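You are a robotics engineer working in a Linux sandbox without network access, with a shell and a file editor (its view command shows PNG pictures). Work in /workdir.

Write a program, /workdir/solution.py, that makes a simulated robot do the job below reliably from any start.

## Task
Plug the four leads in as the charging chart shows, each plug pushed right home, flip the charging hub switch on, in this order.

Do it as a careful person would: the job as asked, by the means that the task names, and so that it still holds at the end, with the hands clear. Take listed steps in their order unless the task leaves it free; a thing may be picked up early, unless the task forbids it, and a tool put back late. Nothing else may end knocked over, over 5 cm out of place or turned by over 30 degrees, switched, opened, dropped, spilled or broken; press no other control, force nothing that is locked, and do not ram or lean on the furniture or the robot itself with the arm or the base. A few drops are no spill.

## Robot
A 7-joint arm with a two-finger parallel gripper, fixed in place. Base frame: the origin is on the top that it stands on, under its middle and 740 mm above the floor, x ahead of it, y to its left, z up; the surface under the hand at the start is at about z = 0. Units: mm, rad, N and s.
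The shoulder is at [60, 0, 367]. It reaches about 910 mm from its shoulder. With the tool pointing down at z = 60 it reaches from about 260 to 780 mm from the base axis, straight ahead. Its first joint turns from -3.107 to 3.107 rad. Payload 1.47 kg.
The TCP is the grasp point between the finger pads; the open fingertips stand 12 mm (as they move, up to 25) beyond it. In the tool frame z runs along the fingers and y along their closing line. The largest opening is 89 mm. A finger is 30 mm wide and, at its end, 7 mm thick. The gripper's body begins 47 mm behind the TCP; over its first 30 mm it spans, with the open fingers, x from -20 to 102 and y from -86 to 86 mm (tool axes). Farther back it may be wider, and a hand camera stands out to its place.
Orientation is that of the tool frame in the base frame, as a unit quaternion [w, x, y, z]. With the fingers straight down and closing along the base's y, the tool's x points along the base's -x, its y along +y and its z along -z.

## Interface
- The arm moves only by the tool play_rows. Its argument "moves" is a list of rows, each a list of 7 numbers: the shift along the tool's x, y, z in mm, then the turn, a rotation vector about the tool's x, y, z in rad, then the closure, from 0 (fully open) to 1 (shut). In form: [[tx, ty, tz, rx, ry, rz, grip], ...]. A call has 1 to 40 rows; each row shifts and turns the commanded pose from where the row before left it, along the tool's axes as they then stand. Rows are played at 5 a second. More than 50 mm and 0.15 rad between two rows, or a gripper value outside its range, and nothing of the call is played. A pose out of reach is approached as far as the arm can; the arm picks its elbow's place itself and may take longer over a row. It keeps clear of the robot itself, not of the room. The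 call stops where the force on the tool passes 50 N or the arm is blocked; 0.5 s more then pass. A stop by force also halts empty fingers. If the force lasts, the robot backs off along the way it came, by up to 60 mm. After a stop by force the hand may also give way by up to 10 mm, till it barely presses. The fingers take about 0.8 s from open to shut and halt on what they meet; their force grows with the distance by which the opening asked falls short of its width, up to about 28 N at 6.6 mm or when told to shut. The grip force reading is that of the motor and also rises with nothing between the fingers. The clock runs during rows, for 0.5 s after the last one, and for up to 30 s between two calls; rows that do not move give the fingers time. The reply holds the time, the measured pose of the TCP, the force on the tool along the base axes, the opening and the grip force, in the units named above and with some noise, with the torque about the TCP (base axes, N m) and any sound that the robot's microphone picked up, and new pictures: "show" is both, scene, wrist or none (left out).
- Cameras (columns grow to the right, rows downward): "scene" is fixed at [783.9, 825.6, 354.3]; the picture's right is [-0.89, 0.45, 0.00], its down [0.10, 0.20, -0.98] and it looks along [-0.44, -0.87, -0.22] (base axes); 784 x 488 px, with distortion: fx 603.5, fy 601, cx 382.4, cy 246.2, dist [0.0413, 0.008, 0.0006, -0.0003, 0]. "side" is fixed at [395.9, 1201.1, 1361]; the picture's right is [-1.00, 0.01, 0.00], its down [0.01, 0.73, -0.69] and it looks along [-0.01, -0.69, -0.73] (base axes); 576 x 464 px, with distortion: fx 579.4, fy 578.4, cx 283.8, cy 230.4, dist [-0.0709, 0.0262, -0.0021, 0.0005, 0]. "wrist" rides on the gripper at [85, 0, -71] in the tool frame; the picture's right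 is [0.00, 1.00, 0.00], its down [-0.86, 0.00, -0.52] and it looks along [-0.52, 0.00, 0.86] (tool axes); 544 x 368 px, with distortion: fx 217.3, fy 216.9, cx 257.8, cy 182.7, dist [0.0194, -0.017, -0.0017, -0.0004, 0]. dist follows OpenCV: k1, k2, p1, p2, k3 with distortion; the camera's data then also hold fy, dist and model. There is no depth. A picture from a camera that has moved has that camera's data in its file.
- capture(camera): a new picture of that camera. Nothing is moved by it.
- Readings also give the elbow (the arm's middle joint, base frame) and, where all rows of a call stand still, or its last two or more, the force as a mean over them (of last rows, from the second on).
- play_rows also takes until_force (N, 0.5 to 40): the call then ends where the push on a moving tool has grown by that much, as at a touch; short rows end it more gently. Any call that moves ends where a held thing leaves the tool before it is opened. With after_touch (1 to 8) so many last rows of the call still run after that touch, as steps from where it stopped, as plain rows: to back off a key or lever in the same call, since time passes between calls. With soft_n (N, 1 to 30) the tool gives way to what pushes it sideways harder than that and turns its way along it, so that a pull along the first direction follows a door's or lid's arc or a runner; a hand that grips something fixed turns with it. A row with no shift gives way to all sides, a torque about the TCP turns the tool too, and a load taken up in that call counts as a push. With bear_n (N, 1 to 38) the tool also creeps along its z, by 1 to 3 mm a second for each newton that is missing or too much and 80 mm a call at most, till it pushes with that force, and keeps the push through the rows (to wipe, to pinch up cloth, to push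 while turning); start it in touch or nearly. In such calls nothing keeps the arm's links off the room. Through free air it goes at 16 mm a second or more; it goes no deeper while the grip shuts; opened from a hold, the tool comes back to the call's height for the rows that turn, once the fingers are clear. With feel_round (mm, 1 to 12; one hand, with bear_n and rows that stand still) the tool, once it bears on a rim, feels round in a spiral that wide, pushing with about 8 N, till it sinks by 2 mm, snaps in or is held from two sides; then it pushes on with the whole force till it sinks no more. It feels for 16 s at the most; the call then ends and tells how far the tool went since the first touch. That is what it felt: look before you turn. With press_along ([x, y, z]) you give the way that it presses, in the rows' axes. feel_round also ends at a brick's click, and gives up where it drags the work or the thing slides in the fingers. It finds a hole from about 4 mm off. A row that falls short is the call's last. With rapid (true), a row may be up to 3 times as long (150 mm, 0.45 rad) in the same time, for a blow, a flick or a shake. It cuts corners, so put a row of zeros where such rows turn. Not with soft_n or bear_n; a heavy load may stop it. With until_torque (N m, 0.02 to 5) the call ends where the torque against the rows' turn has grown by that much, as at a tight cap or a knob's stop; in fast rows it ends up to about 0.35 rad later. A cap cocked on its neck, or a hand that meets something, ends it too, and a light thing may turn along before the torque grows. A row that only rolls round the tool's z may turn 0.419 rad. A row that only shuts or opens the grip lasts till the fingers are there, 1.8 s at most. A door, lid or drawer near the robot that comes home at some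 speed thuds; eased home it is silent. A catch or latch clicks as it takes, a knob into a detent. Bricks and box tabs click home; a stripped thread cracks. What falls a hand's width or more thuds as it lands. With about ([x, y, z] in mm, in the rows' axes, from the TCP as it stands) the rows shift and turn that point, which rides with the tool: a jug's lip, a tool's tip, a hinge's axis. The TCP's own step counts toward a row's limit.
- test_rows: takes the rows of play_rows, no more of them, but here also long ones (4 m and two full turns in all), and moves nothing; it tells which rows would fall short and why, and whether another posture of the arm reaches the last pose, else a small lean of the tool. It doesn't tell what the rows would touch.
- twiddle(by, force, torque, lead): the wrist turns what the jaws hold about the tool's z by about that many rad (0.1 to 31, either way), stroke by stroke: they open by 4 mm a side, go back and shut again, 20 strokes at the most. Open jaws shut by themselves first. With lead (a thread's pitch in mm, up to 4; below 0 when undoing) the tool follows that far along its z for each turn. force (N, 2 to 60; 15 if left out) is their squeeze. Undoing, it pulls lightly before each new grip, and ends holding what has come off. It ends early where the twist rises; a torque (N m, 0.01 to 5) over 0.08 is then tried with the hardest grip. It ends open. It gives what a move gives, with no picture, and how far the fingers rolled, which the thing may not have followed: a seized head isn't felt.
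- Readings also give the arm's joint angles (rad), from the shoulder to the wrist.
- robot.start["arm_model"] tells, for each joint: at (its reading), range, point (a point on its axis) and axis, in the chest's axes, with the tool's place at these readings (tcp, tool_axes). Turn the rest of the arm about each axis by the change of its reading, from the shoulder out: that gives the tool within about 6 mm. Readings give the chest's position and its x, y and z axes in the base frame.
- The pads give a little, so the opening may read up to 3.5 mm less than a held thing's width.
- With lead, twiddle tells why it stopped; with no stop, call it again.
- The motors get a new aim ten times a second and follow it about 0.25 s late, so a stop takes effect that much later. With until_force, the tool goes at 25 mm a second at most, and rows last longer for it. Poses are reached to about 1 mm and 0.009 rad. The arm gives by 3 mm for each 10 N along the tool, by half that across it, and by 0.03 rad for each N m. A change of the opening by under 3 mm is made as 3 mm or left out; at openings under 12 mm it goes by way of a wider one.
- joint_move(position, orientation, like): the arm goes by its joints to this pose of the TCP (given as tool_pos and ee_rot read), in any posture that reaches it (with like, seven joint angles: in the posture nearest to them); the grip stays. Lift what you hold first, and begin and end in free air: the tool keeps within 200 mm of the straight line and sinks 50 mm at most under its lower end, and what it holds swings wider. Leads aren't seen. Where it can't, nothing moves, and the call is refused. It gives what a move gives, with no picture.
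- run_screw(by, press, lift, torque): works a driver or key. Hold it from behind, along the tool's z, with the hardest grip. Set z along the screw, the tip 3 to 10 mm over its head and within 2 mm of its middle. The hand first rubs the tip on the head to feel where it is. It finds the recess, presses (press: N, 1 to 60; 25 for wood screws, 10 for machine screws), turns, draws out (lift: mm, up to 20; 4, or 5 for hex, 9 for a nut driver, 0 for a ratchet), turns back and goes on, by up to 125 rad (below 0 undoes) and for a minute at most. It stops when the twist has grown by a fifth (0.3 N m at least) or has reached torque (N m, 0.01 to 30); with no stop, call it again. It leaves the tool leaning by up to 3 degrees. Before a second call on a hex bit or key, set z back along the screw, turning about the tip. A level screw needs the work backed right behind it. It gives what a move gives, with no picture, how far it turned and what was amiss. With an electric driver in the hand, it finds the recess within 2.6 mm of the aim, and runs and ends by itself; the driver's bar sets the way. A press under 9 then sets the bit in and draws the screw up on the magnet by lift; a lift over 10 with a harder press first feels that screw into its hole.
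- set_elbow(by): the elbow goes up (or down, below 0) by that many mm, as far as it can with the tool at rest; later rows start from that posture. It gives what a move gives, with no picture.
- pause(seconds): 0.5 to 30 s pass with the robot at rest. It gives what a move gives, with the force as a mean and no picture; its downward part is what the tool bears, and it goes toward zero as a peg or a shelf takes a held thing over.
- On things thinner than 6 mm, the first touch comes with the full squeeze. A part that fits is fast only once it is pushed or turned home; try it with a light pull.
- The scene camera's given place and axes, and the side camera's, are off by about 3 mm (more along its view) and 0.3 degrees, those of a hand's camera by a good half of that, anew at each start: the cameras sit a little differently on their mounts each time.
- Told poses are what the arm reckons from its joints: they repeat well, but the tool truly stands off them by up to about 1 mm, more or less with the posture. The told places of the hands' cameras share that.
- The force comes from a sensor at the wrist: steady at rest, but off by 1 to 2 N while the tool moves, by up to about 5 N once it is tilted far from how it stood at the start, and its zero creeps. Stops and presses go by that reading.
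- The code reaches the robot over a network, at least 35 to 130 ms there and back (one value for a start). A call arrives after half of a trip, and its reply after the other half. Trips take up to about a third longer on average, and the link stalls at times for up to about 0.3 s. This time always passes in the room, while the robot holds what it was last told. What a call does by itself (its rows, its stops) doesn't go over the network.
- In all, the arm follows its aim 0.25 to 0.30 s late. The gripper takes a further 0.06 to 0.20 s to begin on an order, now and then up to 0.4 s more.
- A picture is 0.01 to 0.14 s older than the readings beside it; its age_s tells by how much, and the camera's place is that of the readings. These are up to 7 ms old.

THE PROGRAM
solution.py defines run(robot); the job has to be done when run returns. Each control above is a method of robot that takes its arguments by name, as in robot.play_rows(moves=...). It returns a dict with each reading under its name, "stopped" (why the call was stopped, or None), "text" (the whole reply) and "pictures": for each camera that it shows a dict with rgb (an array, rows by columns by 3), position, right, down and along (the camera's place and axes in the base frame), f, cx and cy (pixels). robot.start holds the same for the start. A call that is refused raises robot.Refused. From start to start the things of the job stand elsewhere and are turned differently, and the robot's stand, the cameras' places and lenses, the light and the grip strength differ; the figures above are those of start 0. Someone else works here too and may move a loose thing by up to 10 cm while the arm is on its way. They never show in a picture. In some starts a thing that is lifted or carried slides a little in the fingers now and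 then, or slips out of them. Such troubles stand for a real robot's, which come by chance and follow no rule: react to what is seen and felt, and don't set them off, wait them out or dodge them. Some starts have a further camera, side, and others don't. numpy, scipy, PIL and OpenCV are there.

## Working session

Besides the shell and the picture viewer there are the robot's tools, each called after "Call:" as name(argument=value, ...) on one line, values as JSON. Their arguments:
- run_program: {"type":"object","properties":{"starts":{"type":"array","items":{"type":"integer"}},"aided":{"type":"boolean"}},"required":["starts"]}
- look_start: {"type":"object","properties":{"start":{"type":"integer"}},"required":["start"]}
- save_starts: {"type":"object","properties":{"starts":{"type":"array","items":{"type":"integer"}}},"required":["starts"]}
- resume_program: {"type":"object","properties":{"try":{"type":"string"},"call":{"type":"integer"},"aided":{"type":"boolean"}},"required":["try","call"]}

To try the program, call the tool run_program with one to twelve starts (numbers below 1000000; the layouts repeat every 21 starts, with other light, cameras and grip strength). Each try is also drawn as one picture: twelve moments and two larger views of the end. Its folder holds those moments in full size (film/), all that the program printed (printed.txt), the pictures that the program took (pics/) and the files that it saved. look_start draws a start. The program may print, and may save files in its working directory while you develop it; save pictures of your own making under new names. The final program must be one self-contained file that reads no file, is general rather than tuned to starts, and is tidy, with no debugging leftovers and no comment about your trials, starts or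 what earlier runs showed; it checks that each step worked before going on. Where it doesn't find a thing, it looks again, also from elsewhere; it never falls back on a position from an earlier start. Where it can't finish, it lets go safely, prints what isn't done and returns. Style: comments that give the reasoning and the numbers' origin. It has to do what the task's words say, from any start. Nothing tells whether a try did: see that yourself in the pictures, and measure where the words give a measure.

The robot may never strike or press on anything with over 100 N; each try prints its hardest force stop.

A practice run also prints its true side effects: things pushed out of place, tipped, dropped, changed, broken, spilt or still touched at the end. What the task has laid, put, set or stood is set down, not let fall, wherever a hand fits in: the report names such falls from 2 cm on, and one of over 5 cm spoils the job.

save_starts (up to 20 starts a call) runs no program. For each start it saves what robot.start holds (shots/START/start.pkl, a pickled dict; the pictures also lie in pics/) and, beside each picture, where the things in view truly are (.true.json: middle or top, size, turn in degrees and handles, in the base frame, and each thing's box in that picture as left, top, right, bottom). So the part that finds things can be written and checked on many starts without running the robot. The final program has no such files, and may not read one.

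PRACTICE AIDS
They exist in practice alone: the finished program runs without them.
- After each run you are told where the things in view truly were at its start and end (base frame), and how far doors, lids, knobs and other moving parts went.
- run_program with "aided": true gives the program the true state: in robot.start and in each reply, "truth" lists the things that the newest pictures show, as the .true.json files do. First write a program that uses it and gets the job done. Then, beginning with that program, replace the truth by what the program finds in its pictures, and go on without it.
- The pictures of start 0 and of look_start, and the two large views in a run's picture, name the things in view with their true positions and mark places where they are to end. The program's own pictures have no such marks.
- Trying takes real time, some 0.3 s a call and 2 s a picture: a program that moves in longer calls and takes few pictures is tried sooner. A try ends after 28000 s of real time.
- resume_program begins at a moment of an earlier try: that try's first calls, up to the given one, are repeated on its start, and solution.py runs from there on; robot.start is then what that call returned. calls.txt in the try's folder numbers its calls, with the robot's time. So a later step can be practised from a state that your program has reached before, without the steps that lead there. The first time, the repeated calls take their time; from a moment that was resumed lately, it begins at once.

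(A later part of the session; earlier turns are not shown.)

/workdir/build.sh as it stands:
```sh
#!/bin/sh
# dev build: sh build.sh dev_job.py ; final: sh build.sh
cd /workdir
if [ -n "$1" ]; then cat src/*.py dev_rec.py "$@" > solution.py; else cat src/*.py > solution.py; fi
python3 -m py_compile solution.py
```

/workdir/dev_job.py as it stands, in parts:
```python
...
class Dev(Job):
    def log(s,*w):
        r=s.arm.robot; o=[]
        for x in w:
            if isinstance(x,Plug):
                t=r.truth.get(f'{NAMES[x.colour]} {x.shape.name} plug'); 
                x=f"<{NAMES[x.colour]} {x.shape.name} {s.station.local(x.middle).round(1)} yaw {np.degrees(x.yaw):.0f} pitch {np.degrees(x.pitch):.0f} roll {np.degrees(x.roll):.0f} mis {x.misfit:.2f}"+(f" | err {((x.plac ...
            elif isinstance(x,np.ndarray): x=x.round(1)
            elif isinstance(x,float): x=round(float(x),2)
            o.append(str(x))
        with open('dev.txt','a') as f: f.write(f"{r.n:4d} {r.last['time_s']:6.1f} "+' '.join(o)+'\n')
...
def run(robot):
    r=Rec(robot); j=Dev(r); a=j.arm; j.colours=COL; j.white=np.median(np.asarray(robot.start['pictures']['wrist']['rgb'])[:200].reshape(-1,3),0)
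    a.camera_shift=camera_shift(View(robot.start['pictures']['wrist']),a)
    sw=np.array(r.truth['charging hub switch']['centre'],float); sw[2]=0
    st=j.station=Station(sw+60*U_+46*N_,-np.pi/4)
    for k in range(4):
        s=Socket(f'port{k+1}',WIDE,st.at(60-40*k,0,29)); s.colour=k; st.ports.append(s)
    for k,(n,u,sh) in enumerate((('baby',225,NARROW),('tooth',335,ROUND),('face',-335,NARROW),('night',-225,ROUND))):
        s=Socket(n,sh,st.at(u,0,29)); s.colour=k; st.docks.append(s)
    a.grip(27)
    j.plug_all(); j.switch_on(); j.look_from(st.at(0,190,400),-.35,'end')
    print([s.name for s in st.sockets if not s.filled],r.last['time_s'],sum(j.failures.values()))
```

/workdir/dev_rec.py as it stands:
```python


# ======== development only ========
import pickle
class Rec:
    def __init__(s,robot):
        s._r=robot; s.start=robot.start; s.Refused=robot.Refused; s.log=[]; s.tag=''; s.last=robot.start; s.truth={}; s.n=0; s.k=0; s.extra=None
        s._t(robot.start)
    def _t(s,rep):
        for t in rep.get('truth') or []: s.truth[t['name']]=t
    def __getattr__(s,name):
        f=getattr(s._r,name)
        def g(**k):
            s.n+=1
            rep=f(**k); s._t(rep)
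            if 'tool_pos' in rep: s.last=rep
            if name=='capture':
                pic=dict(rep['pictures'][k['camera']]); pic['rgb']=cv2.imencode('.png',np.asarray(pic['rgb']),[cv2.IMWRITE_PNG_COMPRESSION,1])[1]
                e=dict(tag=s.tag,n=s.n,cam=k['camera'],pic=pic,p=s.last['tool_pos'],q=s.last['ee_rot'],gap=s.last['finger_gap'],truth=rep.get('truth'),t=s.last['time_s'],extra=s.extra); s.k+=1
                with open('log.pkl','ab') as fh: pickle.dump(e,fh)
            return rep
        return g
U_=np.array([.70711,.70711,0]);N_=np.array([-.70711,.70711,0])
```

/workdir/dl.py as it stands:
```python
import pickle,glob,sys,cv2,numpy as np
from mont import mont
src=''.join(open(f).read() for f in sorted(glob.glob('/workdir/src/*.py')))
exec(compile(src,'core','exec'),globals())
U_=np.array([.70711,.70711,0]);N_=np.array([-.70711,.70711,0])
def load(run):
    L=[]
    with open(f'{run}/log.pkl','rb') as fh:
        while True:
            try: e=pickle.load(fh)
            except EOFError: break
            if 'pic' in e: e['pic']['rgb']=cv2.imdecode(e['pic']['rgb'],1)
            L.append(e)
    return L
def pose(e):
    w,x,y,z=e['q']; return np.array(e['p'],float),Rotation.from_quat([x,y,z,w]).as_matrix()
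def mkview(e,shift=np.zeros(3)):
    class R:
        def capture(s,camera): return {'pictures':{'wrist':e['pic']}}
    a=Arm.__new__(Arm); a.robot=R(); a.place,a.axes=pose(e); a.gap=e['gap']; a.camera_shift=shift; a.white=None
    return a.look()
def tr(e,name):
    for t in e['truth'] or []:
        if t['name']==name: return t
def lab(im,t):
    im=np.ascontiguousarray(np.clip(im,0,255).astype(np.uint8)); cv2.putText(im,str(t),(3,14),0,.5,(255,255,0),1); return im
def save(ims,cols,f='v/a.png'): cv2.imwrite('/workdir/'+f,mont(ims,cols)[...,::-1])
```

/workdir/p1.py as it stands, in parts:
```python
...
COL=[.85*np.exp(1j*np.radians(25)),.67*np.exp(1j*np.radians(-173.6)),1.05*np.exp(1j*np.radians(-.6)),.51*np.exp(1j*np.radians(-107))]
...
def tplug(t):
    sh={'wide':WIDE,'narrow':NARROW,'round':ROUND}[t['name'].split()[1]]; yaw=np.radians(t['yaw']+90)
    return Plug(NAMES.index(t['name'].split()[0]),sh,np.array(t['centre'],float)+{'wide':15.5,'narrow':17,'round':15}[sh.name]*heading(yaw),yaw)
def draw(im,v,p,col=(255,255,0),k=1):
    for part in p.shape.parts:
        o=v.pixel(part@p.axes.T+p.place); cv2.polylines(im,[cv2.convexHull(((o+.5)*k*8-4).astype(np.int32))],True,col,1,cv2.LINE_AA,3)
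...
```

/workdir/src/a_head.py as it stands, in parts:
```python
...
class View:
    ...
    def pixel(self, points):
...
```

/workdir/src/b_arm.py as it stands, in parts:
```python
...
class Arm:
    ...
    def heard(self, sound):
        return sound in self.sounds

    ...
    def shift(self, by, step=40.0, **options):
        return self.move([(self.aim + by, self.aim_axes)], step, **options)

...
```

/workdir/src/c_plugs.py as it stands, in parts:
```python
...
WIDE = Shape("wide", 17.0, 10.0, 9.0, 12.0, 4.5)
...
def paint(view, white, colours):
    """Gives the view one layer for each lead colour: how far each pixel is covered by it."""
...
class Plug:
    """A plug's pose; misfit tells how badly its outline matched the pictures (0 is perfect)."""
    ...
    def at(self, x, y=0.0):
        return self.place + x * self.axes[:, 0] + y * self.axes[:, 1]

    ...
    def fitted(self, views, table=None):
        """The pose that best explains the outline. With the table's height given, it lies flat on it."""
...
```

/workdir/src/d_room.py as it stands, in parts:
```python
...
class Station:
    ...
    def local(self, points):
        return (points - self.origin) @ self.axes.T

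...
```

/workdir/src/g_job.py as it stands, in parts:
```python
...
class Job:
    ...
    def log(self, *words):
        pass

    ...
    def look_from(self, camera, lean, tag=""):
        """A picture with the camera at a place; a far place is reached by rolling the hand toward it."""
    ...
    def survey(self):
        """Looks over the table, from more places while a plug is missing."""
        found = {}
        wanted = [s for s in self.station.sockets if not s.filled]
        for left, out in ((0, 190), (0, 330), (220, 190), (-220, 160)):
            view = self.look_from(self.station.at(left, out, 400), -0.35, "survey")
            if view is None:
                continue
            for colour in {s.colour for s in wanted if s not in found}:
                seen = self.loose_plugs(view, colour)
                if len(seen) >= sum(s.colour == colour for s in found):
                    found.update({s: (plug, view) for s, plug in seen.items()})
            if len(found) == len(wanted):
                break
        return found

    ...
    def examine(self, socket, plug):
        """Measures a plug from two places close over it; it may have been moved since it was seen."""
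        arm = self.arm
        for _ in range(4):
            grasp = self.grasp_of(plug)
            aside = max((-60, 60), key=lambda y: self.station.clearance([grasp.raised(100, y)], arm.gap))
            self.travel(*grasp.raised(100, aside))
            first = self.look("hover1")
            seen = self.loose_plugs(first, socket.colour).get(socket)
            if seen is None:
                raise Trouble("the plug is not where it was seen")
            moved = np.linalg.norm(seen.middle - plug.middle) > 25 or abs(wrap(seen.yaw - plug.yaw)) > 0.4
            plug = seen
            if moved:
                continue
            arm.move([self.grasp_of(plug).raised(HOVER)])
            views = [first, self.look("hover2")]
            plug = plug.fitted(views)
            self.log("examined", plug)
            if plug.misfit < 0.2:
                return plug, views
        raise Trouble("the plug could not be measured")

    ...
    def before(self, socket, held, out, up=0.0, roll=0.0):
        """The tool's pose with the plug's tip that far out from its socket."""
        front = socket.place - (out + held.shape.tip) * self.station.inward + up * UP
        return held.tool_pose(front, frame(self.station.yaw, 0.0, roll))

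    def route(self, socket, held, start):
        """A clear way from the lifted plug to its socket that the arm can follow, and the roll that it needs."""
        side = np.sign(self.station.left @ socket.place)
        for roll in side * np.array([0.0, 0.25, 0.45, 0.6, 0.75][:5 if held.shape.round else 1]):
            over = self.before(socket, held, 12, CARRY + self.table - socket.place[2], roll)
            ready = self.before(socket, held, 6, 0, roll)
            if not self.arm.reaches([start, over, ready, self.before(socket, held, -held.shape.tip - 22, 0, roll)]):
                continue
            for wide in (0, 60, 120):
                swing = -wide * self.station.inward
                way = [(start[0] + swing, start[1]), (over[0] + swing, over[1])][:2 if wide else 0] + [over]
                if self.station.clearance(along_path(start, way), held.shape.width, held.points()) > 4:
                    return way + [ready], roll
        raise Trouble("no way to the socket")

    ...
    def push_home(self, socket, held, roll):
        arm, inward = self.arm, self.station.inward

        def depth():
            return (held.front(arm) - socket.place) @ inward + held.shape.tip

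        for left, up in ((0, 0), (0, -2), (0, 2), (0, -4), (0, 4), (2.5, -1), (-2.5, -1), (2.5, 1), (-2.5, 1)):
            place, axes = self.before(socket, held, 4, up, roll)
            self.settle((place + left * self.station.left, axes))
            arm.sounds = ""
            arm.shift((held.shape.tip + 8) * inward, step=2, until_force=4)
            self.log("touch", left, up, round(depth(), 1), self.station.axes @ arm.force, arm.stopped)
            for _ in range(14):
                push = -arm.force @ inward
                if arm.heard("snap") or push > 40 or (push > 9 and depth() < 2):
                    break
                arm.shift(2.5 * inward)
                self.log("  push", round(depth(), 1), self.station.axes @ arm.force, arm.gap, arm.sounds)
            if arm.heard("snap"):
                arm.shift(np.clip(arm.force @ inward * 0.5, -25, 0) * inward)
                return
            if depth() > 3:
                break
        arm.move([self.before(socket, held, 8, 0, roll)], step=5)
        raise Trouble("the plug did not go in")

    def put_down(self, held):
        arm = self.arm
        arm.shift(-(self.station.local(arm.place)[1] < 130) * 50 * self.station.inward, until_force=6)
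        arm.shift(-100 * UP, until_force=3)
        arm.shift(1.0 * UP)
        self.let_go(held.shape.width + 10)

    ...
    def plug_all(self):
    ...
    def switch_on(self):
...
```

View /workdir/v/a.png

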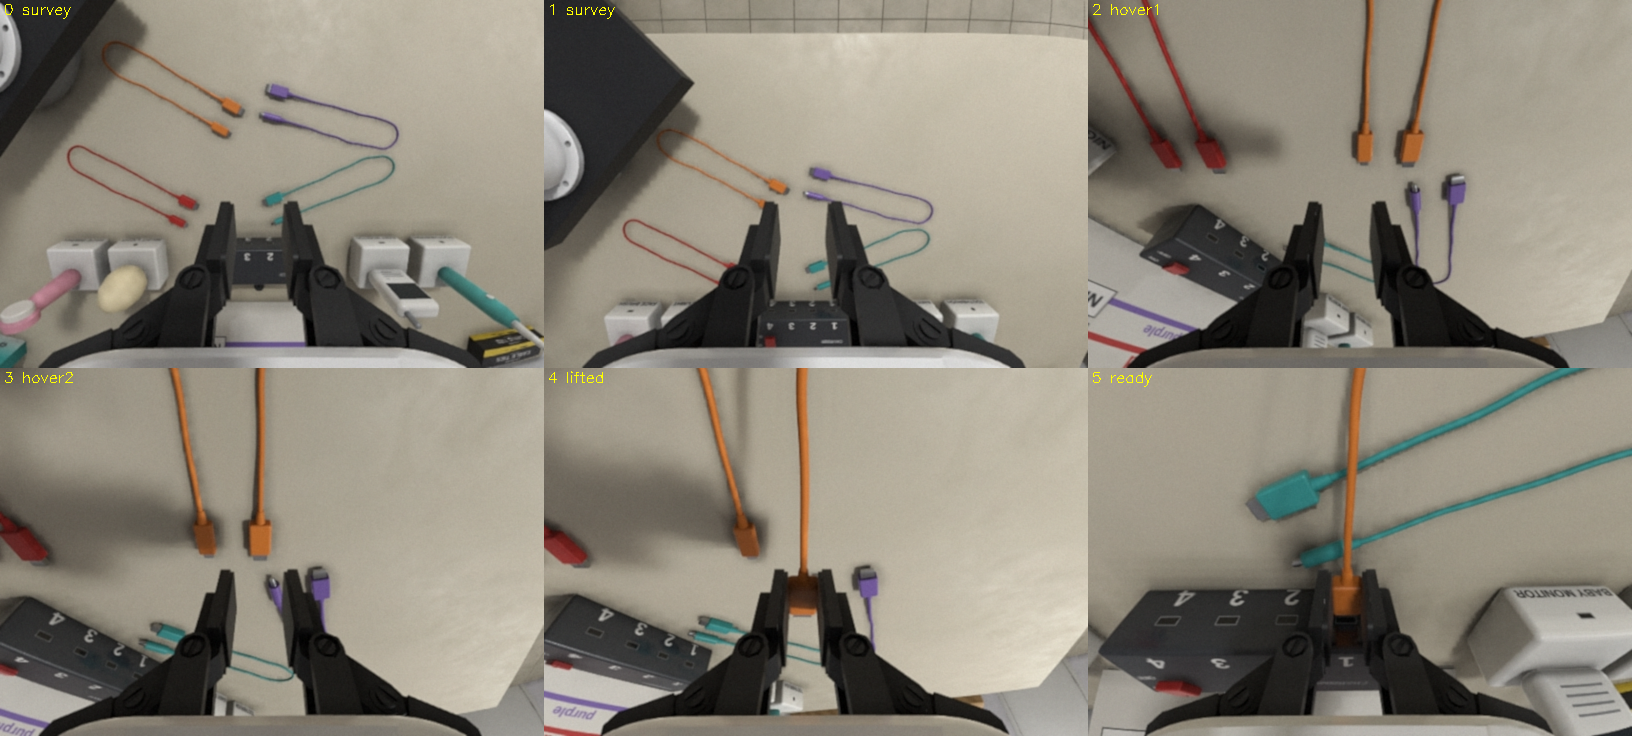

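```bash
cd /workdir; for d in runs/006* runs/007*; do echo $d $(stat -c %y $d/log.pkl $d/film.png $d/calls.txt| cut -c12-19) $(tail -1 $d/calls.txt | cut -c1-50); done; ls -la --time-style=full-iso runs/007_start0/pics | head -12 | cut -c30-; sed -n 14,22p runs/007_start0/calls.txt | cut -c1-150
cat > p3.py <<'E'
from p1 import *
L=load('runs/007_start0'); w=np.median(L[0]['pic']['rgb'][:150].reshape(-1,3),0)
V=[mkview(e,e['extra']['shift']) for e in L]; print(L[0]['extra'])
for v in V: paint(v,w,COL)
T=tplug(tr(L[2],'orange wide plug')); ims=[]
for vs,tb in (([2],0),([3],0),([2,3],0),([2,3],None),([0,2,3],None)):
    p=T.fitted([V[i] for i in vs],tb); print(vs,tb,((p.place-T.place)@T.axes).round(1),np.degrees([p.yaw-T.yaw,p.pitch,p.roll]).round(1),round(p.misfit,3))
p=T.fitted([V[2],V[3]],0)
for i in (2,3,4,5):
    v=V[i]; q=p
    if i>3:
        h=L[i]['extra']['held']; q=Plug(0,WIDE,v.tool[0]+v.tool[1]@h[2],0); q.axes=v.tool[1]@h[3]; q.middle=q.at(-15)
    c=v.pixel(q.middle).astype(int); k=6
    for src in (v.rgb,np.dstack([v.layers[0]*255,v.free*90,v.free*0])):
        im=cv2.resize(src,None,fx=k,fy=k,interpolation=cv2.INTER_CUBIC).clip(0,255).astype(np.uint8); draw(im,v,q,k=k); ims.append(im[(c[1]-40)*k:(c[1]+45)*k,(c[0]-30)*k:(c[0]+30)*k])
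save(ims,4)
E
python3 p3.py
```

```text
runs/006_start1 23:18:03 00:00:00 00:00:00 47 33.0 s test_rows
runs/006_start11 23:18:01 00:00:00 00:00:00 45 25.6 s test_rows
runs/006_start13 23:18:04 00:00:00 00:00:00 47 30.9 s test_rows
runs/006_start14 23:18:05 00:00:00 00:00:00 47 34.4 s test_rows
runs/006_start19 23:17:50 00:00:00 00:00:00 45 26.1 s test_rows
runs/006_start4 23:17:50 00:00:00 00:00:00 44 23.8 s test_rows
runs/006_start5 23:17:52 00:00:00 00:00:00 45 28.2 s test_rows
runs/006_start6 23:17:51 00:00:00 00:00:00 46 25.6 s test_rows
runs/007_start0 23:31:43 00:00:00 00:00:00 87 95.0 s capture

96 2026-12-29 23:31:43.014325910 +0000 .
96 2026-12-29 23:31:58.491821544 +0000 ..
72 1970-01-01 00:00:00.000000000 +0000 000_scene.json
56 1970-01-01 00:00:00.000000000 +0000 000_scene.png
72 1970-01-01 00:00:00.000000000 +0000 000_side.json
64 1970-01-01 00:00:00.000000000 +0000 000_side.png
72 1970-01-01 00:00:00.000000000 +0000 000_wrist.json
95 1970-01-01 00:00:00.000000000 +0000 000_wrist.png
75 1970-01-01 00:00:00.000000000 +0000 003_wrist.json
68 1970-01-01 00:00:00.000000000 +0000 003_wrist.png
74 1970-01-01 00:00:00.000000000 +0000 006_wrist.json
14 15.7 s play_rows
15 18.4 s play_rows
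16 18.4 s capture
17 18.5 s test_rows
18 29.7 s play_rows
19 29.7 s capture
20 30.6 s play_rows
21 31.4 s play_rows
22 32.2 s play_rows
{'shift': array([-1.19606143, -0.16702542,  0.67161205]), 'held': None}
[2] 0 [-3.2 -1.8  0. ] [-0.1  0.   0. ] 0.05
[3] 0 [-3.8 -1.   0. ] [-0.1  0.   0. ] 0.058
[2, 3] 0 [-3.5 -1.5  0. ] [-0.2  0.   0. ] 0.063
[2, 3] None [-2.8 -1.4  0. ] [-1.1  6.1 -8.9] 0.057
[0, 2, 3] None [-3.  -1.2 -0. ] [-0.9  4.9 -9.7] 0.061
```

View /workdir/v/a.png

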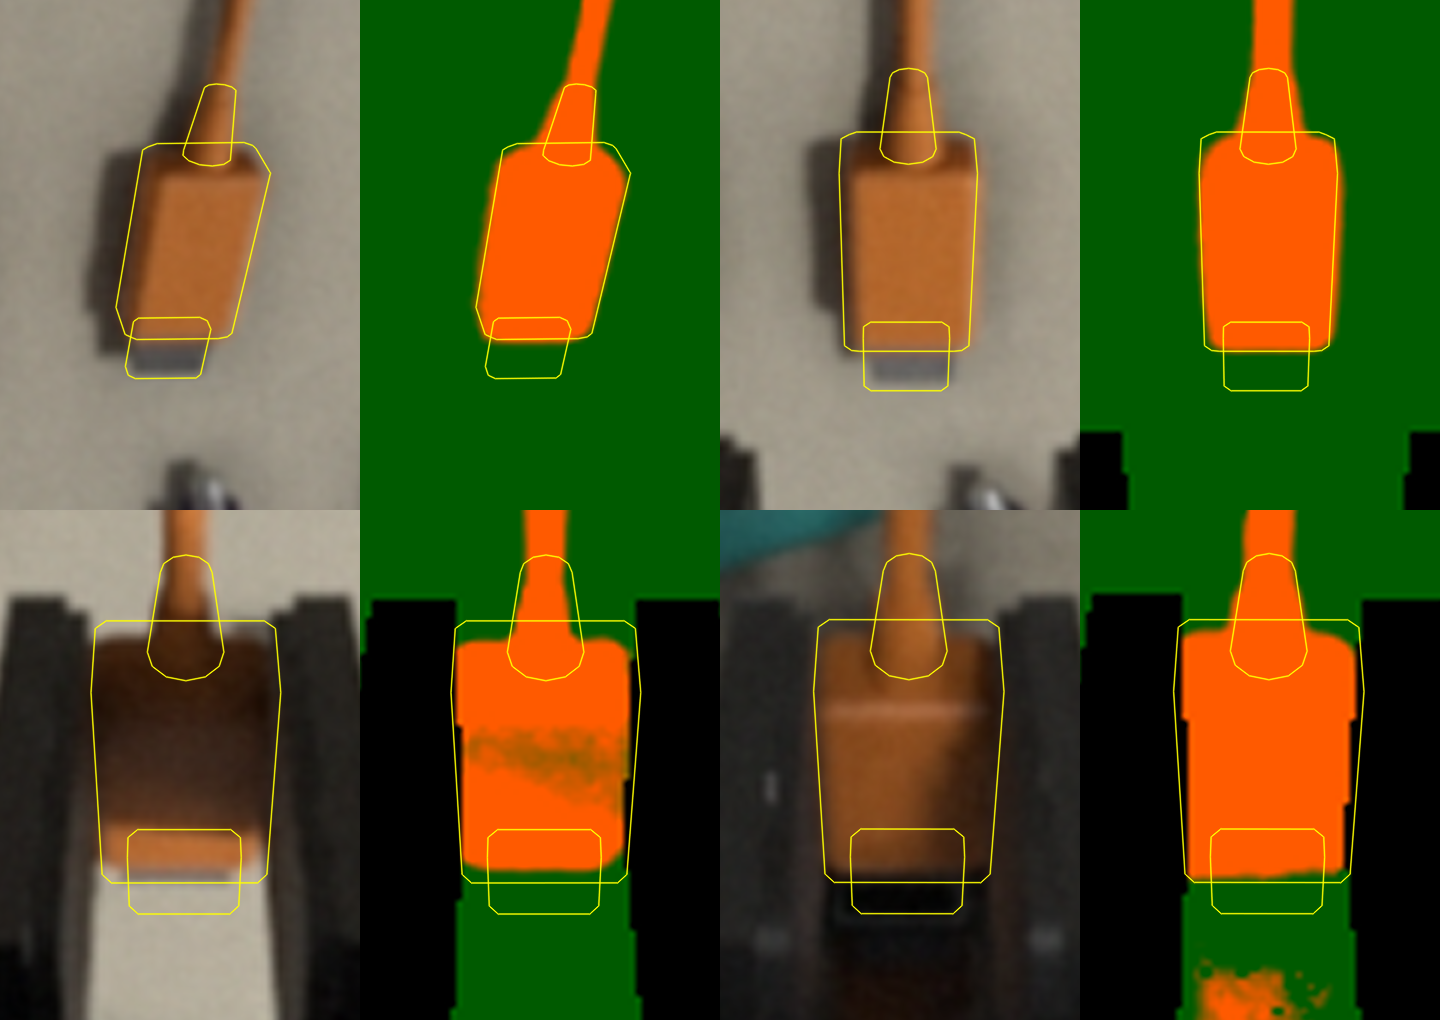

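```bash
cd /workdir; python3 - <<'E'
s=open('src/g_job.py').read()
s=s.replace("""            plug = plug.fitted(views)
            self.log("examined", plug)
""","""            self.log("free", plug.fitted(views))
            plug = plug.fitted(views, self.table)
            self.log("examined", plug)
""")
s=s.replace("""            for _ in range(14):
                push = -arm.force @ inward
                if arm.heard("snap") or push > 40 or (push > 9 and depth() < 2):
                    break
""","""            touched = depth()
            for _ in range(16):
                push = -arm.force @ inward
                if arm.heard("snap") or push > 40 or (push > 9 and depth() < min(touched + 0.9, 1.5)):
                    break
""")
s=s.replace("""        arm.shift(-(self.station.local(arm.place)[1] < 130) * 50 * self.station.inward, until_force=6)
""","""        if self.station.local(arm.place)[1] < 90:
            arm.shift(-60 * self.station.inward, until_force=6)
""")
s=s.replace("for left, up in ((0, 0), (0, -2), (0, 2), (0, -4), (0, 4), (2.5, -1), (-2.5, -1), (2.5, 1), (-2.5, 1)):","for left, up in ((0, 0), (0, 2), (0, -2), (0, 4), (0, -4), (-2.5, 1), (2.5, -1)):")
s=s.replace("self.before(socket, held, 4, up, roll)","self.before(socket, held, 6, up, roll)").replace("ready = self.before(socket, held, 6, 0, roll)","ready = self.before(socket, held, 7, 0, roll)").replace("(held.shape.tip + 8) * inward","(held.shape.tip + 10) * inward")
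s=s.replace("for _ in range(14):\n            if all(","for _ in range(11):\n            if all(")
s=s.replace("self.station.at(left, out, 400), -0.35","self.station.at(left, out, 390), -0.25").replace("((0, 190), (0, 330), (220, 190), (-220, 160))","((0, 130), (0, 300), (220, 150), (-220, 130))")
open('src/g_job.py','w').write(s)
s=open('dev_job.py').read()
s=s.replace("            o.append(str(x))","            elif isinstance(x,str) and x.startswith('stopped'): x='STOP '+x[15:40]\n            o.append(str(x))")
s=s.replace("    j.plug_all(); j.switch_on(); j.look_from(st.at(0,190,400),-.35,'end')","""    try:
        j.plug_all(); j.switch_on(); j.look_from(st.at(0,130,390),-.25,'end')
    except Exception:
        import traceback; j.log(traceback.format_exc()); print('CRASH')""")
open('dev_job.py','w').write(s)
E
sh build.sh dev_job.py
```

```text
(no output)
```

Call:
run_program(starts=[0,1,4,11,13,19], aided=true)

```text
start 0: the program ran to its end; ended at 377 s after 309 calls; force stops 0; side effects: none; picture: runs/008_start0/film.png
truly, at the start (base frame, mm): teal lead middle [567.0, 221.0, 2.0]; teal wide plug middle [497.0, 111.0, 5.0], turned 157.0 degrees; teal round plug middle [538.0, 94.0, 6.0], turned 157.0 degrees; orange lead middle [209.0, 119.0, 2.0]; orange wide plug middle [327.0, 176.0, 5.0], turned -74.0 degrees; orange narrow plug middle [338.0, 133.0, 5.0], turned -74.0 degrees; purple lead middle [492.0, 293.0, 2.0]; purple wide plug middle [369.0, 250.0, 5.0], turned 119.0 degrees; purple round plug middle [390.0, 211.0, 6.0], turned 119.0 degrees; red lead middle [267.0, -65.0, 2.0]; red wide plug middle [384.0, -8.0, 5.0], turned -74.0 degrees; red narrow plug middle [395.0, -51.0, 5.0], turned -74.0 degrees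; charging hub switch middle [522.0, -41.0, 56.0], turned to -0.0 degrees (shut 0.0, open 20.0)
truly, at the end (base frame, mm): teal lead middle [421.0, 117.0, 8.0]; teal wide plug middle [535.0, 59.0, 30.0], turned -135.0 degrees; teal round plug middle [533.0, 68.0, 6.0], turned -111.0 degrees; orange lead middle [542.0, 222.0, 14.0]; orange wide plug middle [563.0, 88.0, 30.0], turned -136.0 degrees; orange narrow plug middle [678.0, 205.0, 30.0], turned -131.0 degrees; purple lead middle [409.0, 53.0, 10.0]; purple wide plug middle [478.0, 3.0, 29.0], turned -135.0 degrees; purple round plug middle [288.0, -53.0, 6.0], turned 156.0 degrees; red lead middle [327.0, -16.0, 12.0]; red wide plug middle [506.0, 31.0, 30.0], turned -133.0 degrees; red narrow plug middle [283.0, -191.0, 30.0], turned -135.0 degrees; charging hub switch middle [522.0, -41.0, 56.0], turned to 20.0 degrees (shut 0.0, open 20.0); charging chart middle [687.0, -150.0, 133.0], turned -136.0 degrees
truly, parts that move: charging hub switch turns from 0 (shut) to 20 (open) degrees: -0 at the start, -0 to 20 on the way, 20 at the end
['tooth', 'night'] 377.2 5

start 1: the program ran to its end; ended at 208 s after 166 calls; force stops 0; side effects: none; picture: runs/008_start1/film.png
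truly, at the start (base frame, mm): teal lead middle [715.0, 208.0, 2.0]; teal wide plug middle [594.0, 178.0, 5.0], turned 102.0 degrees; teal round plug middle [603.0, 135.0, 6.0], turned 102.0 degrees; orange lead middle [298.0, 31.0, 2.0]; orange wide plug middle [375.0, 136.0, 5.0], turned -46.0 degrees; orange narrow plug middle [405.0, 103.0, 5.0], turned -46.0 degrees; purple lead middle [618.0, 318.0, 2.0]; purple wide plug middle [520.0, 232.0, 5.0], turned 141.0 degrees; purple round plug middle [553.0, 204.0, 6.0], turned 141.0 degrees; red lead middle [384.0, -110.0, 2.0]; red wide plug middle [455.0, -1.0, 5.0], turned -43.0 degrees; red narrow plug middle [486.0, -32.0, 5.0], turned -43.0 degrees; charging hub switch middle [557.0, -76.0, 56.0], turned to -0.0 degrees (shut 0.0, open 20.0); brush head box middle [355.0, -581.0, 55.0], turned -147.0 degrees; charging chart middle [725.0, -148.0, 133.0], turned -135.0 degrees
truly, at the end (base frame, mm): teal lead middle [616.0, 199.0, 16.0]; teal wide plug middle [571.0, 26.0, 31.0], turned -139.0 degrees; teal round plug middle [790.0, 250.0, 29.0], turned -134.0 degrees; orange lead middle [485.0, 132.0, 9.0]; orange wide plug middle [599.0, 52.0, 30.0], turned -135.0 degrees; orange narrow plug middle [545.0, 30.0, 5.0], turned -126.0 degrees; purple lead middle [632.0, 314.0, 2.0]; purple wide plug middle [575.0, 204.0, 5.0], turned 162.0 degrees; purple round plug middle [586.0, 191.0, 5.0], turned 157.0 degrees; red lead middle [384.0, -110.0, 2.0]; red wide plug middle [455.0, -1.0, 5.0], turned -43.0 degrees; red narrow plug middle [486.0, -32.0, 5.0], turned -43.0 degrees; charging hub switch middle [557.0, -76.0, 56.0], turned to 20.0 degrees (shut 0.0, open 20.0); charging chart middle [725.0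, -148.0, 133.0], turned -135.0 degrees
truly, parts that move: charging hub switch turns from 0 (shut) to 20 (open) degrees: -0 at the start, -0 to 20 on the way, 20 at the end
['port3', 'port4', 'baby', 'tooth', 'face', 'night'] 207.8 9

start 4: the program ran to its end; ended at 171 s after 125 calls; force stops 0; side effects: none; picture: runs/008_start4/film.png
truly, at the start (base frame, mm): teal lead middle [682.0, 324.0, 2.0]; teal wide plug middle [558.0, 303.0, 5.0], turned 100.0 degrees; teal round plug middle [566.0, 260.0, 6.0], turned 100.0 degrees; orange lead middle [221.0, 166.0, 2.0]; orange wide plug middle [342.0, 213.0, 5.0], turned -79.0 degrees; orange narrow plug middle [350.0, 169.0, 5.0], turned -79.0 degrees; purple lead middle [553.0, 423.0, 2.0]; purple wide plug middle [451.0, 342.0, 5.0], turned 138.0 degrees; purple round plug middle [484.0, 313.0, 6.0], turned 138.0 degrees; red lead middle [307.0, 27.0, 2.0]; red wide plug middle [409.0, 109.0, 5.0], turned -61.0 degrees; red narrow plug middle [429.0, 70.0, 5.0], turned -61.0 degrees; charging hub switch middle [557.0, 65.0, 56.0], turned to -0.0 degrees (shut 0.0, open 20.0)
truly, at the end (base frame, mm): teal lead middle [682.0, 324.0, 2.0]; teal wide plug middle [558.0, 303.0, 5.0], turned 100.0 degrees; teal round plug middle [566.0, 260.0, 6.0], turned 100.0 degrees; orange lead middle [223.0, 143.0, 2.0]; orange wide plug middle [350.0, 139.0, 5.0], turned -93.0 degrees; orange narrow plug middle [349.0, 123.0, 5.0], turned -93.0 degrees; purple lead middle [553.0, 423.0, 2.0]; purple wide plug middle [451.0, 342.0, 5.0], turned 138.0 degrees; purple round plug middle [484.0, 313.0, 6.0], turned 138.0 degrees; red lead middle [363.0, 95.0, 15.0]; red wide plug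 middle [541.0, 137.0, 30.0], turned -132.0 degrees; red narrow plug middle [318.0, -84.0, 28.0], turned -136.0 degrees; charging hub switch middle [557.0, 65.0, 56.0], turned to 20.0 degrees (shut 0.0, open 20.0); charging chart middle [704.0, -42.0, 133.0], turned -136.0 degrees
truly, parts that move: charging hub switch turns from 0 (shut) to 20 (open) degrees: -0 at the start, -0 to 20 on the way, 20 at the end
['port1', 'port2', 'port4', 'baby', 'tooth', 'night'] 170.5 9

start 11: the program ran to its end; ended at 288 s after 243 calls; force stops 0; side effects: none; picture: runs/008_start11/film.png
truly, at the start (base frame, mm): teal lead middle [601.0, 337.0, 2.0]; teal wide plug middle [495.0, 262.0, 5.0], turned 135.0 degrees; teal round plug middle [526.0, 230.0, 6.0], turned 135.0 degrees; orange lead middle [439.0, 52.0, 21.0]; orange wide plug middle [458.0, 174.0, 5.0], turned -12.0 degrees; orange narrow plug middle [500.0, 163.0, 5.0], turned -12.0 degrees; purple lead middle [495.0, 306.0, 2.0]; purple wide plug middle [383.0, 249.0, 5.0], turned 117.0 degrees; purple round plug middle [403.0, 210.0, 6.0], turned 117.0 degrees; red lead middle [289.0, 61.0, 2.0]; red wide plug middle [403.0, 123.0, 5.0], turned -71.0 degrees; red narrow plug middle [416.0, 81.0, 5.0], turned -71.0 degrees; charging hub switch middle [487.0, -6.0, 56.0], turned to -0.0 degrees (shut 0.0, open 20.0)
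truly, at the end (base frame, mm): teal lead middle [542.0, 274.0, 12.0]; teal wide plug middle [499.0, 94.0, 30.0], turned -135.0 degrees; teal round plug middle [719.0, 321.0, 29.0], turned -134.0 degrees; orange lead middle [437.0, 52.0, 20.0]; orange wide plug middle [456.0, 173.0, 5.0], turned -9.0 degrees; orange narrow plug middle [484.0, 155.0, 5.0], turned 16.0 degrees; purple lead middle [385.0, 50.0, 14.0]; purple wide plug middle [442.0, 38.0, 29.0], turned -133.0 degrees; purple round plug middle [327.0, -79.0, 29.0], turned -136.0 degrees; red lead middle [340.0, 122.0, 8.0]; red wide plug middle [472.0, 67.0, 30.0], turned -138.0 degrees; red narrow plug middle [416.0, 81.0, 5.0], turned -71.0 degrees; charging hub switch middle [486.0, -5.0, 56.0], turned to 20.0 degrees (shut 0.0, open 20.0); charging chart middle [628.0, -129.0, 133.0], turned -136.0 degrees
truly, parts that move: charging hub switch turns from 0 (shut) to 20 (open) degrees: -0 at the start, -0 to 20 on the way, 20 at the end
['port1', 'baby', 'tooth', 'face'] 288.3 7

start 13: the program ran to its end; ended at 107 s after 87 calls; force stops 0; side effects: none; picture: runs/008_start13/film.png
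truly, at the start (base frame, mm): teal lead middle [621.0, 177.0, 3.0]; teal wide plug middle [537.0, 79.0, 5.0], turned 150.0 degrees; teal round plug middle [574.0, 55.0, 6.0], turned 150.0 degrees; orange lead middle [322.0, -24.0, 2.0]; orange wide plug middle [351.0, 103.0, 5.0], turned -22.0 degrees; orange narrow plug middle [391.0, 86.0, 5.0], turned -22.0 degrees; purple lead middle [569.0, 239.0, 3.0]; purple wide plug middle [439.0, 226.0, 5.0], turned 104.0 degrees; purple round plug middle [452.0, 181.0, 6.0], turned 103.0 degrees; red lead middle [402.0, -141.0, 21.0]; red wide plug middle [419.0, -22.0, 5.0], turned -21.0 degrees; red narrow plug middle [460.0, -39.0, 5.0], turned -21.0 degrees; charging hub switch middle [557.0, -76.0, 56.0], turned to -0.0 degrees (shut 0.0, open 20.0)
truly, at the end (base frame, mm): teal lead middle [555.0, 147.0, 6.0]; teal wide plug middle [570.0, 24.0, 30.0], turned -135.0 degrees; teal round plug middle [575.0, 36.0, 6.0], turned 157.0 degrees; orange lead middle [322.0, -24.0, 2.0]; orange wide plug middle [351.0, 103.0, 5.0], turned -22.0 degrees; orange narrow plug middle [391.0, 86.0, 5.0], turned -22.0 degrees; purple lead middle [508.0, 87.0, 10.0]; purple wide plug middle [514.0, -33.0, 30.0], turned -135.0 degrees; purple round plug middle [405.0, 154.0, 6.0], turned 43.0 degrees; red lead middle [402.0, -141.0, 21.0]; red wide plug middle [419.0, -22.0, 5.0], turned -21.0 degrees; red narrow plug middle [460.0, -39.0, 5.0], turned -21.0 degrees; charging hub switch middle [557.0, -76.0, 56.0], turned to 20.0 degrees (shut 0.0, open 20.0); charging chart middle [781.0, -114.0, 133.0], turned -135.0 degrees
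truly, parts that move: charging hub switch turns from 0 (shut) to 20 (open) degrees: -0 at the start, -0 to 20 on the way, 20 at the end
['port1', 'port3', 'baby', 'tooth', 'face', 'night'] 106.9 9

start 19: the program ran to its end; ended at 144 s after 106 calls; force stops 0; side effects: none; picture: runs/008_start19/film.png
truly, at the start (base frame, mm): teal lead middle [672.0, 309.0, 2.0]; teal wide plug middle [560.0, 241.0, 5.0], turned 131.0 degrees; teal round plug middle [589.0, 208.0, 6.0], turned 131.0 degrees; orange lead middle [394.0, 52.0, 2.0]; orange wide plug middle [420.0, 180.0, 5.0], turned -21.0 degrees; orange narrow plug middle [460.0, 163.0, 5.0], turned -21.0 degrees; purple lead middle [366.0, 384.0, 2.0]; purple wide plug middle [310.0, 266.0, 5.0], turned 164.0 degrees; purple round plug middle [352.0, 254.0, 6.0], turned 164.0 degrees; red lead middle [273.0, -70.0, 2.0]; red wide plug middle [287.0, 60.0, 5.0], turned -16.0 degrees; red narrow plug middle [329.0, 47.0, 5.0], turned -16.0 degrees; charging hub switch middle [487.0, -6.0, 56.0], turned to -0.0 degrees (shut 0.0, open 20.0); charging chart middle [663.0, -104.0, 133.0], turned -136.0 degrees
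truly, at the end (base frame, mm): teal lead middle [672.0, 309.0, 2.0]; teal wide plug middle [560.0, 241.0, 5.0], turned 131.0 degrees; teal round plug middle [589.0, 208.0, 6.0], turned 131.0 degrees; orange lead middle [390.0, 38.0, 2.0]; orange wide plug middle [382.0, 159.0, 5.0], turned -21.0 degrees; orange narrow plug middle [460.0, 163.0, 5.0], turned -19.0 degrees; purple lead middle [366.0, 55.0, 10.0]; purple wide plug middle [438.0, 48.0, 7.0], turned -102.0 degrees; purple round plug middle [326.0, -78.0, 29.0], turned -135.0 degrees; red lead middle [273.0, -70.0, 2.0]; red wide plug middle [287.0, 60.0, 5.0], turned -16.0 degrees; red narrow plug middle [329.0, 47.0, 5.0], turned -16.0 degrees; charging hub switch middle [486.0, -5.0, 56.0], turned to 20.0 degrees (shut 0.0, open 20.0); charging chart middle [663.0, -104.0, 133.0], turned -136.0 degrees
truly, parts that move: charging hub switch turns from 0 (shut) to 20 (open) degrees: -0 at the start, -0 to 20 on the way, 20 at the end
['port1', 'port2', 'port3', 'port4', 'baby', 'tooth', 'face'] 143.3 10
```

```bash
cd /workdir; for s in 0 1 4 11 13 19; do echo == $s; grep -E "next|TROUBLE" runs/008_start$s/dev.txt | awk '{ if ($3=="next") printf "%s ", $4; else {$1="";$2="";$3=""; printf "[%s] ", substr($0,4,28)} }'; echo; done; grep -E "push|touch [-0-9]|next|switch" runs/008_start0/dev.txt | cut -c13-62 | awk '{printf "%s;", $0}' | sed 's/  */ /g; s/STOP[^;]*//g; s/next/\nnext/g' | cut -c1-900
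```

```text
== 0
port2 port3 face port1 baby night [the plug did not go in] port4 tooth [the plug is not where it was] night [no clear way for the arm] tooth [the plug is not where it was] night [no clear way for the arm] 
== 1
port2 tooth [the plug did not go in] port3 [out of reach] port1 face [out of reach] baby [the lead is caught] port3 [out of reach] port3 [out of reach] port3 [out of reach] port3 [out of reach] tooth [out of reach] 
== 4
port3 face tooth [out of reach] port2 [out of reach] night [out of reach] port4 [out of reach] tooth [out of reach] port2 [out of reach] night [out of reach] port4 [out of reach] tooth [out of reach] 
== 11
port3 night port4 tooth [the plug did not go in] port2 tooth [out of reach] face [the fingers did not close on] tooth [out of reach] baby [out of reach] tooth [out of reach] port1 [out of reach] 
== 13
port2 port1 [out of reach] port4 port1 [out of reach] port1 [out of reach] night [out of reach] port1 [out of reach] port3 [out of reach] face [out of reach] baby [out of reach] night [out of reach] 
== 19
port1 [out of reach] night port4 [the plug did not go in] port3 [out of reach] port1 [out of reach] port3 [out of reach] port1 [out of reach] port3 [out of reach] port1 [out of reach] port3 [out of reach] baby [out of reach] 

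next port2 {'port1': 7, 'baby': 7, 'port2': 5, 'to;touch 0 0 -3.3 [-0.1 -0.1 0.6] ; push -2.4 [-0.1 2.7 2.6] 17.0 ; push -1.5 [-0.8 5.2 3.5] 17.0 ; push -1.4 [-2.1 7.8 4.6] 17.0 ; push 0.5 [-3. 10. 5.2] 17.0 ; push 0.8 [-3.2 12. 5.7] 17.0 ; push 1.4 [-4.5 14.7 6.9] 17.0 ; push 5.4 [-3.6 11.8 6. ] 17.0 heard: snap;
next port3 {'port1': 7, 'baby': 8, 'tooth': 250, ';touch 0 0 -1.2 [ 0.2 0.4 -0.3] ; push -1.1 [-0.8 4.1 3.1] 17.0 ; push -0.8 [-2.4 6.9 4.3] 17.0 ; push 0.8 [-2.3 7.6 4.6] 17.0 ; push 2.1 [-2.9 9.7 5.2] 17.0 ; push 4.8 [-3.2 9. 5.5] 17.0 heard: snap;
next face {'port1': 51, 'baby': 71, 'tooth': 245, ;touch 0 0 -4.2 [ 0.3 -0.1 0.1] ; push -2.9 [0.8 2.9 0.9] 14.1 ; push -1.7 [-1.2 6.7 3.2] 14.1 ; push -0.8 [-1.3 9.3 3.9] 14.1 ; push 0.0 [-2.8 12.1 7.7] 14.1 ; push 2.0 [-2.9 13.8 7.9] 14.1 ; push 3.7 [-2.8 13.8 8.6] 14.1 heard: snap;
next port1 {'port1': 7, 'baby': 8, 'tooth': 248, ';touch 0 0 -3.3 [ 0.7 -0.8 0.1] ; push -3.1 [0.1 2.3 2.6] 17.0 ; push -2.9 [-1. 6.1 4.3] 17.0 ; push -2.8 [-3.1 8.9 5.6] 17.0 ; push -0.5 [-4. 9.4 5.7] 16.6 ; push 0.6 [-5.1 11.2 6.8] 16.6 ; push 1.7 [-5.5 12.4 6.8] 16.6 ; push 4.1 [-5.4 12.3 6.8] 16.6 heard: snap;
next baby {'baby': -14, 'tooth': 315, 'port4': 100;touch 0 0 -3.2 [0.4 1.2 0. ] ; push -3.2 [0.2 3.2 0.1] 14.1 ; push -3.2 [-1.8 6.8 1.7] 14.1 ; push -3.2 [-2.3 9.1 2.3] 14.1 ;touch 0 2 -2.5 [ 1. 0.3 -0.2] ; push -2.4 [ 1.4 2.3 -0.6] 14.1 ; push -2.5 [0.1 5.3 1.1] 14.1 ; push -2.4 [-0.4 7.5 1.5] 14.1 ; push -2.4 [-4.5 11.2 3.9] 14.1 ;touch 0 -2 -3.3 [ 0.6 0.6 -0.1] ; push -3.3 [ 0.6 2.7 -0.6] 14.1 ; push -3.3 [-0.7 6.2 0.9] 14.1 ; push -3.4 [-2. 8.8 1.8] 14.1 ; push -3.4 [-2.8 11.2 2.3] 14.1 ;touch 0 4 -3.1 [0.6 1.1 0. ] ; push -3.1 [-0.6 3.2 0.6] 14.1 ; push -3.2 [-1.2 6.6 1.3] 14.1 ; push -3.0 [-1.8 8.8 2. ] 14.1 ; push -3.1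 [-1.6 11.2 2.2] 14.1 ;touch 0 -4 -3.0 [0.4 0.8 0.1] ; push -3.0 [-0.4 2.8 0.4] 14.1 ; push -2.9 [-0.8 6.2 1.1] 14.1 ; push -3.0 [-1.1 8.8 1.6] 14.1 ; push -3.3 [-1.4 10.9 1.1] 14.1 ;touch -2.5 1 -2.6 [ 2.4 -0.4 0.2] ; push -2.7 [0.6 2.8 1.2] 14.1 ; push -2.8 [0.4 4
next night {'tooth': 310, 'port4': 23, 'night': 23;touch 0 0 -3.0 [ 0.9 -0.8 0. ] ; push -3.2 [1.5 2.2 1.2] 10.7 ; push -1.9 [-0.5 5.3 2.5] 10.7 ; push -1.5 [0.1 7.3 3.3] 10.7 ; push -0.3 [-0.6 9.8 3.6] 10.7 ; push 0.1 [-0.6 12.6 4.2] 10.7 ; push 0.5 [-1. 15.6 5.1] 10.7 ; push 0.9 [-1.6 18.6 5.1] 10.7 ; push 1.2 [-3.3 22.3 5.8] 10.7 ; push 1.5 [-2.9 24.3 6.3] 10.7 ; push 2.5 [-4.2 26.9 6.1] 10.7 ; push 4.1 [-4.2 28.6 6.4] 10.7 ; push 6.0 [-4.7 29.5 7.7] 10.7 ; push 8.0 [-4.7 29.3 7.5] 10.7 ; push 15.6 [-2.8 22.6 5. ] 10.7 ; push 15.6 [-3.5 26.6 6.3] 10.7 ; push 15.6 [-5.2 32.3 11.8] 10.7 ;
next port4 {'tooth': 258, 'night': 86, 'port4': 5};touch 0 0 -1.6 [ 0.8 0.2 -0.3] ; push -1.5 [0.4 3.5 1. ] 17.0 ; push -1.5 [0.4 6.6 1.3] 17.0 ; push -0.3 [-1.2 9.3 2.4] 17.0 ; push 0.7 [-1.8 11.6 5.1] 17.0 ; push 0.7 [-2.8 14.4 6.5] 17.0 ; push 4.6 [-1.8 12.7 6.1] 17.0 heard: snap;
next tooth {'tooth': 2, 'night': 50};
next night {'tooth': 63, 'night': 49};
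next tooth {'tooth': 62, 'night': 109};
next night {'tooth': 120, 'night': 110};pic 49 switch0;switch [-0.2 -0. -2.1] [0.2 0.2 0.1] heard: click;pic 50 switch1;
```

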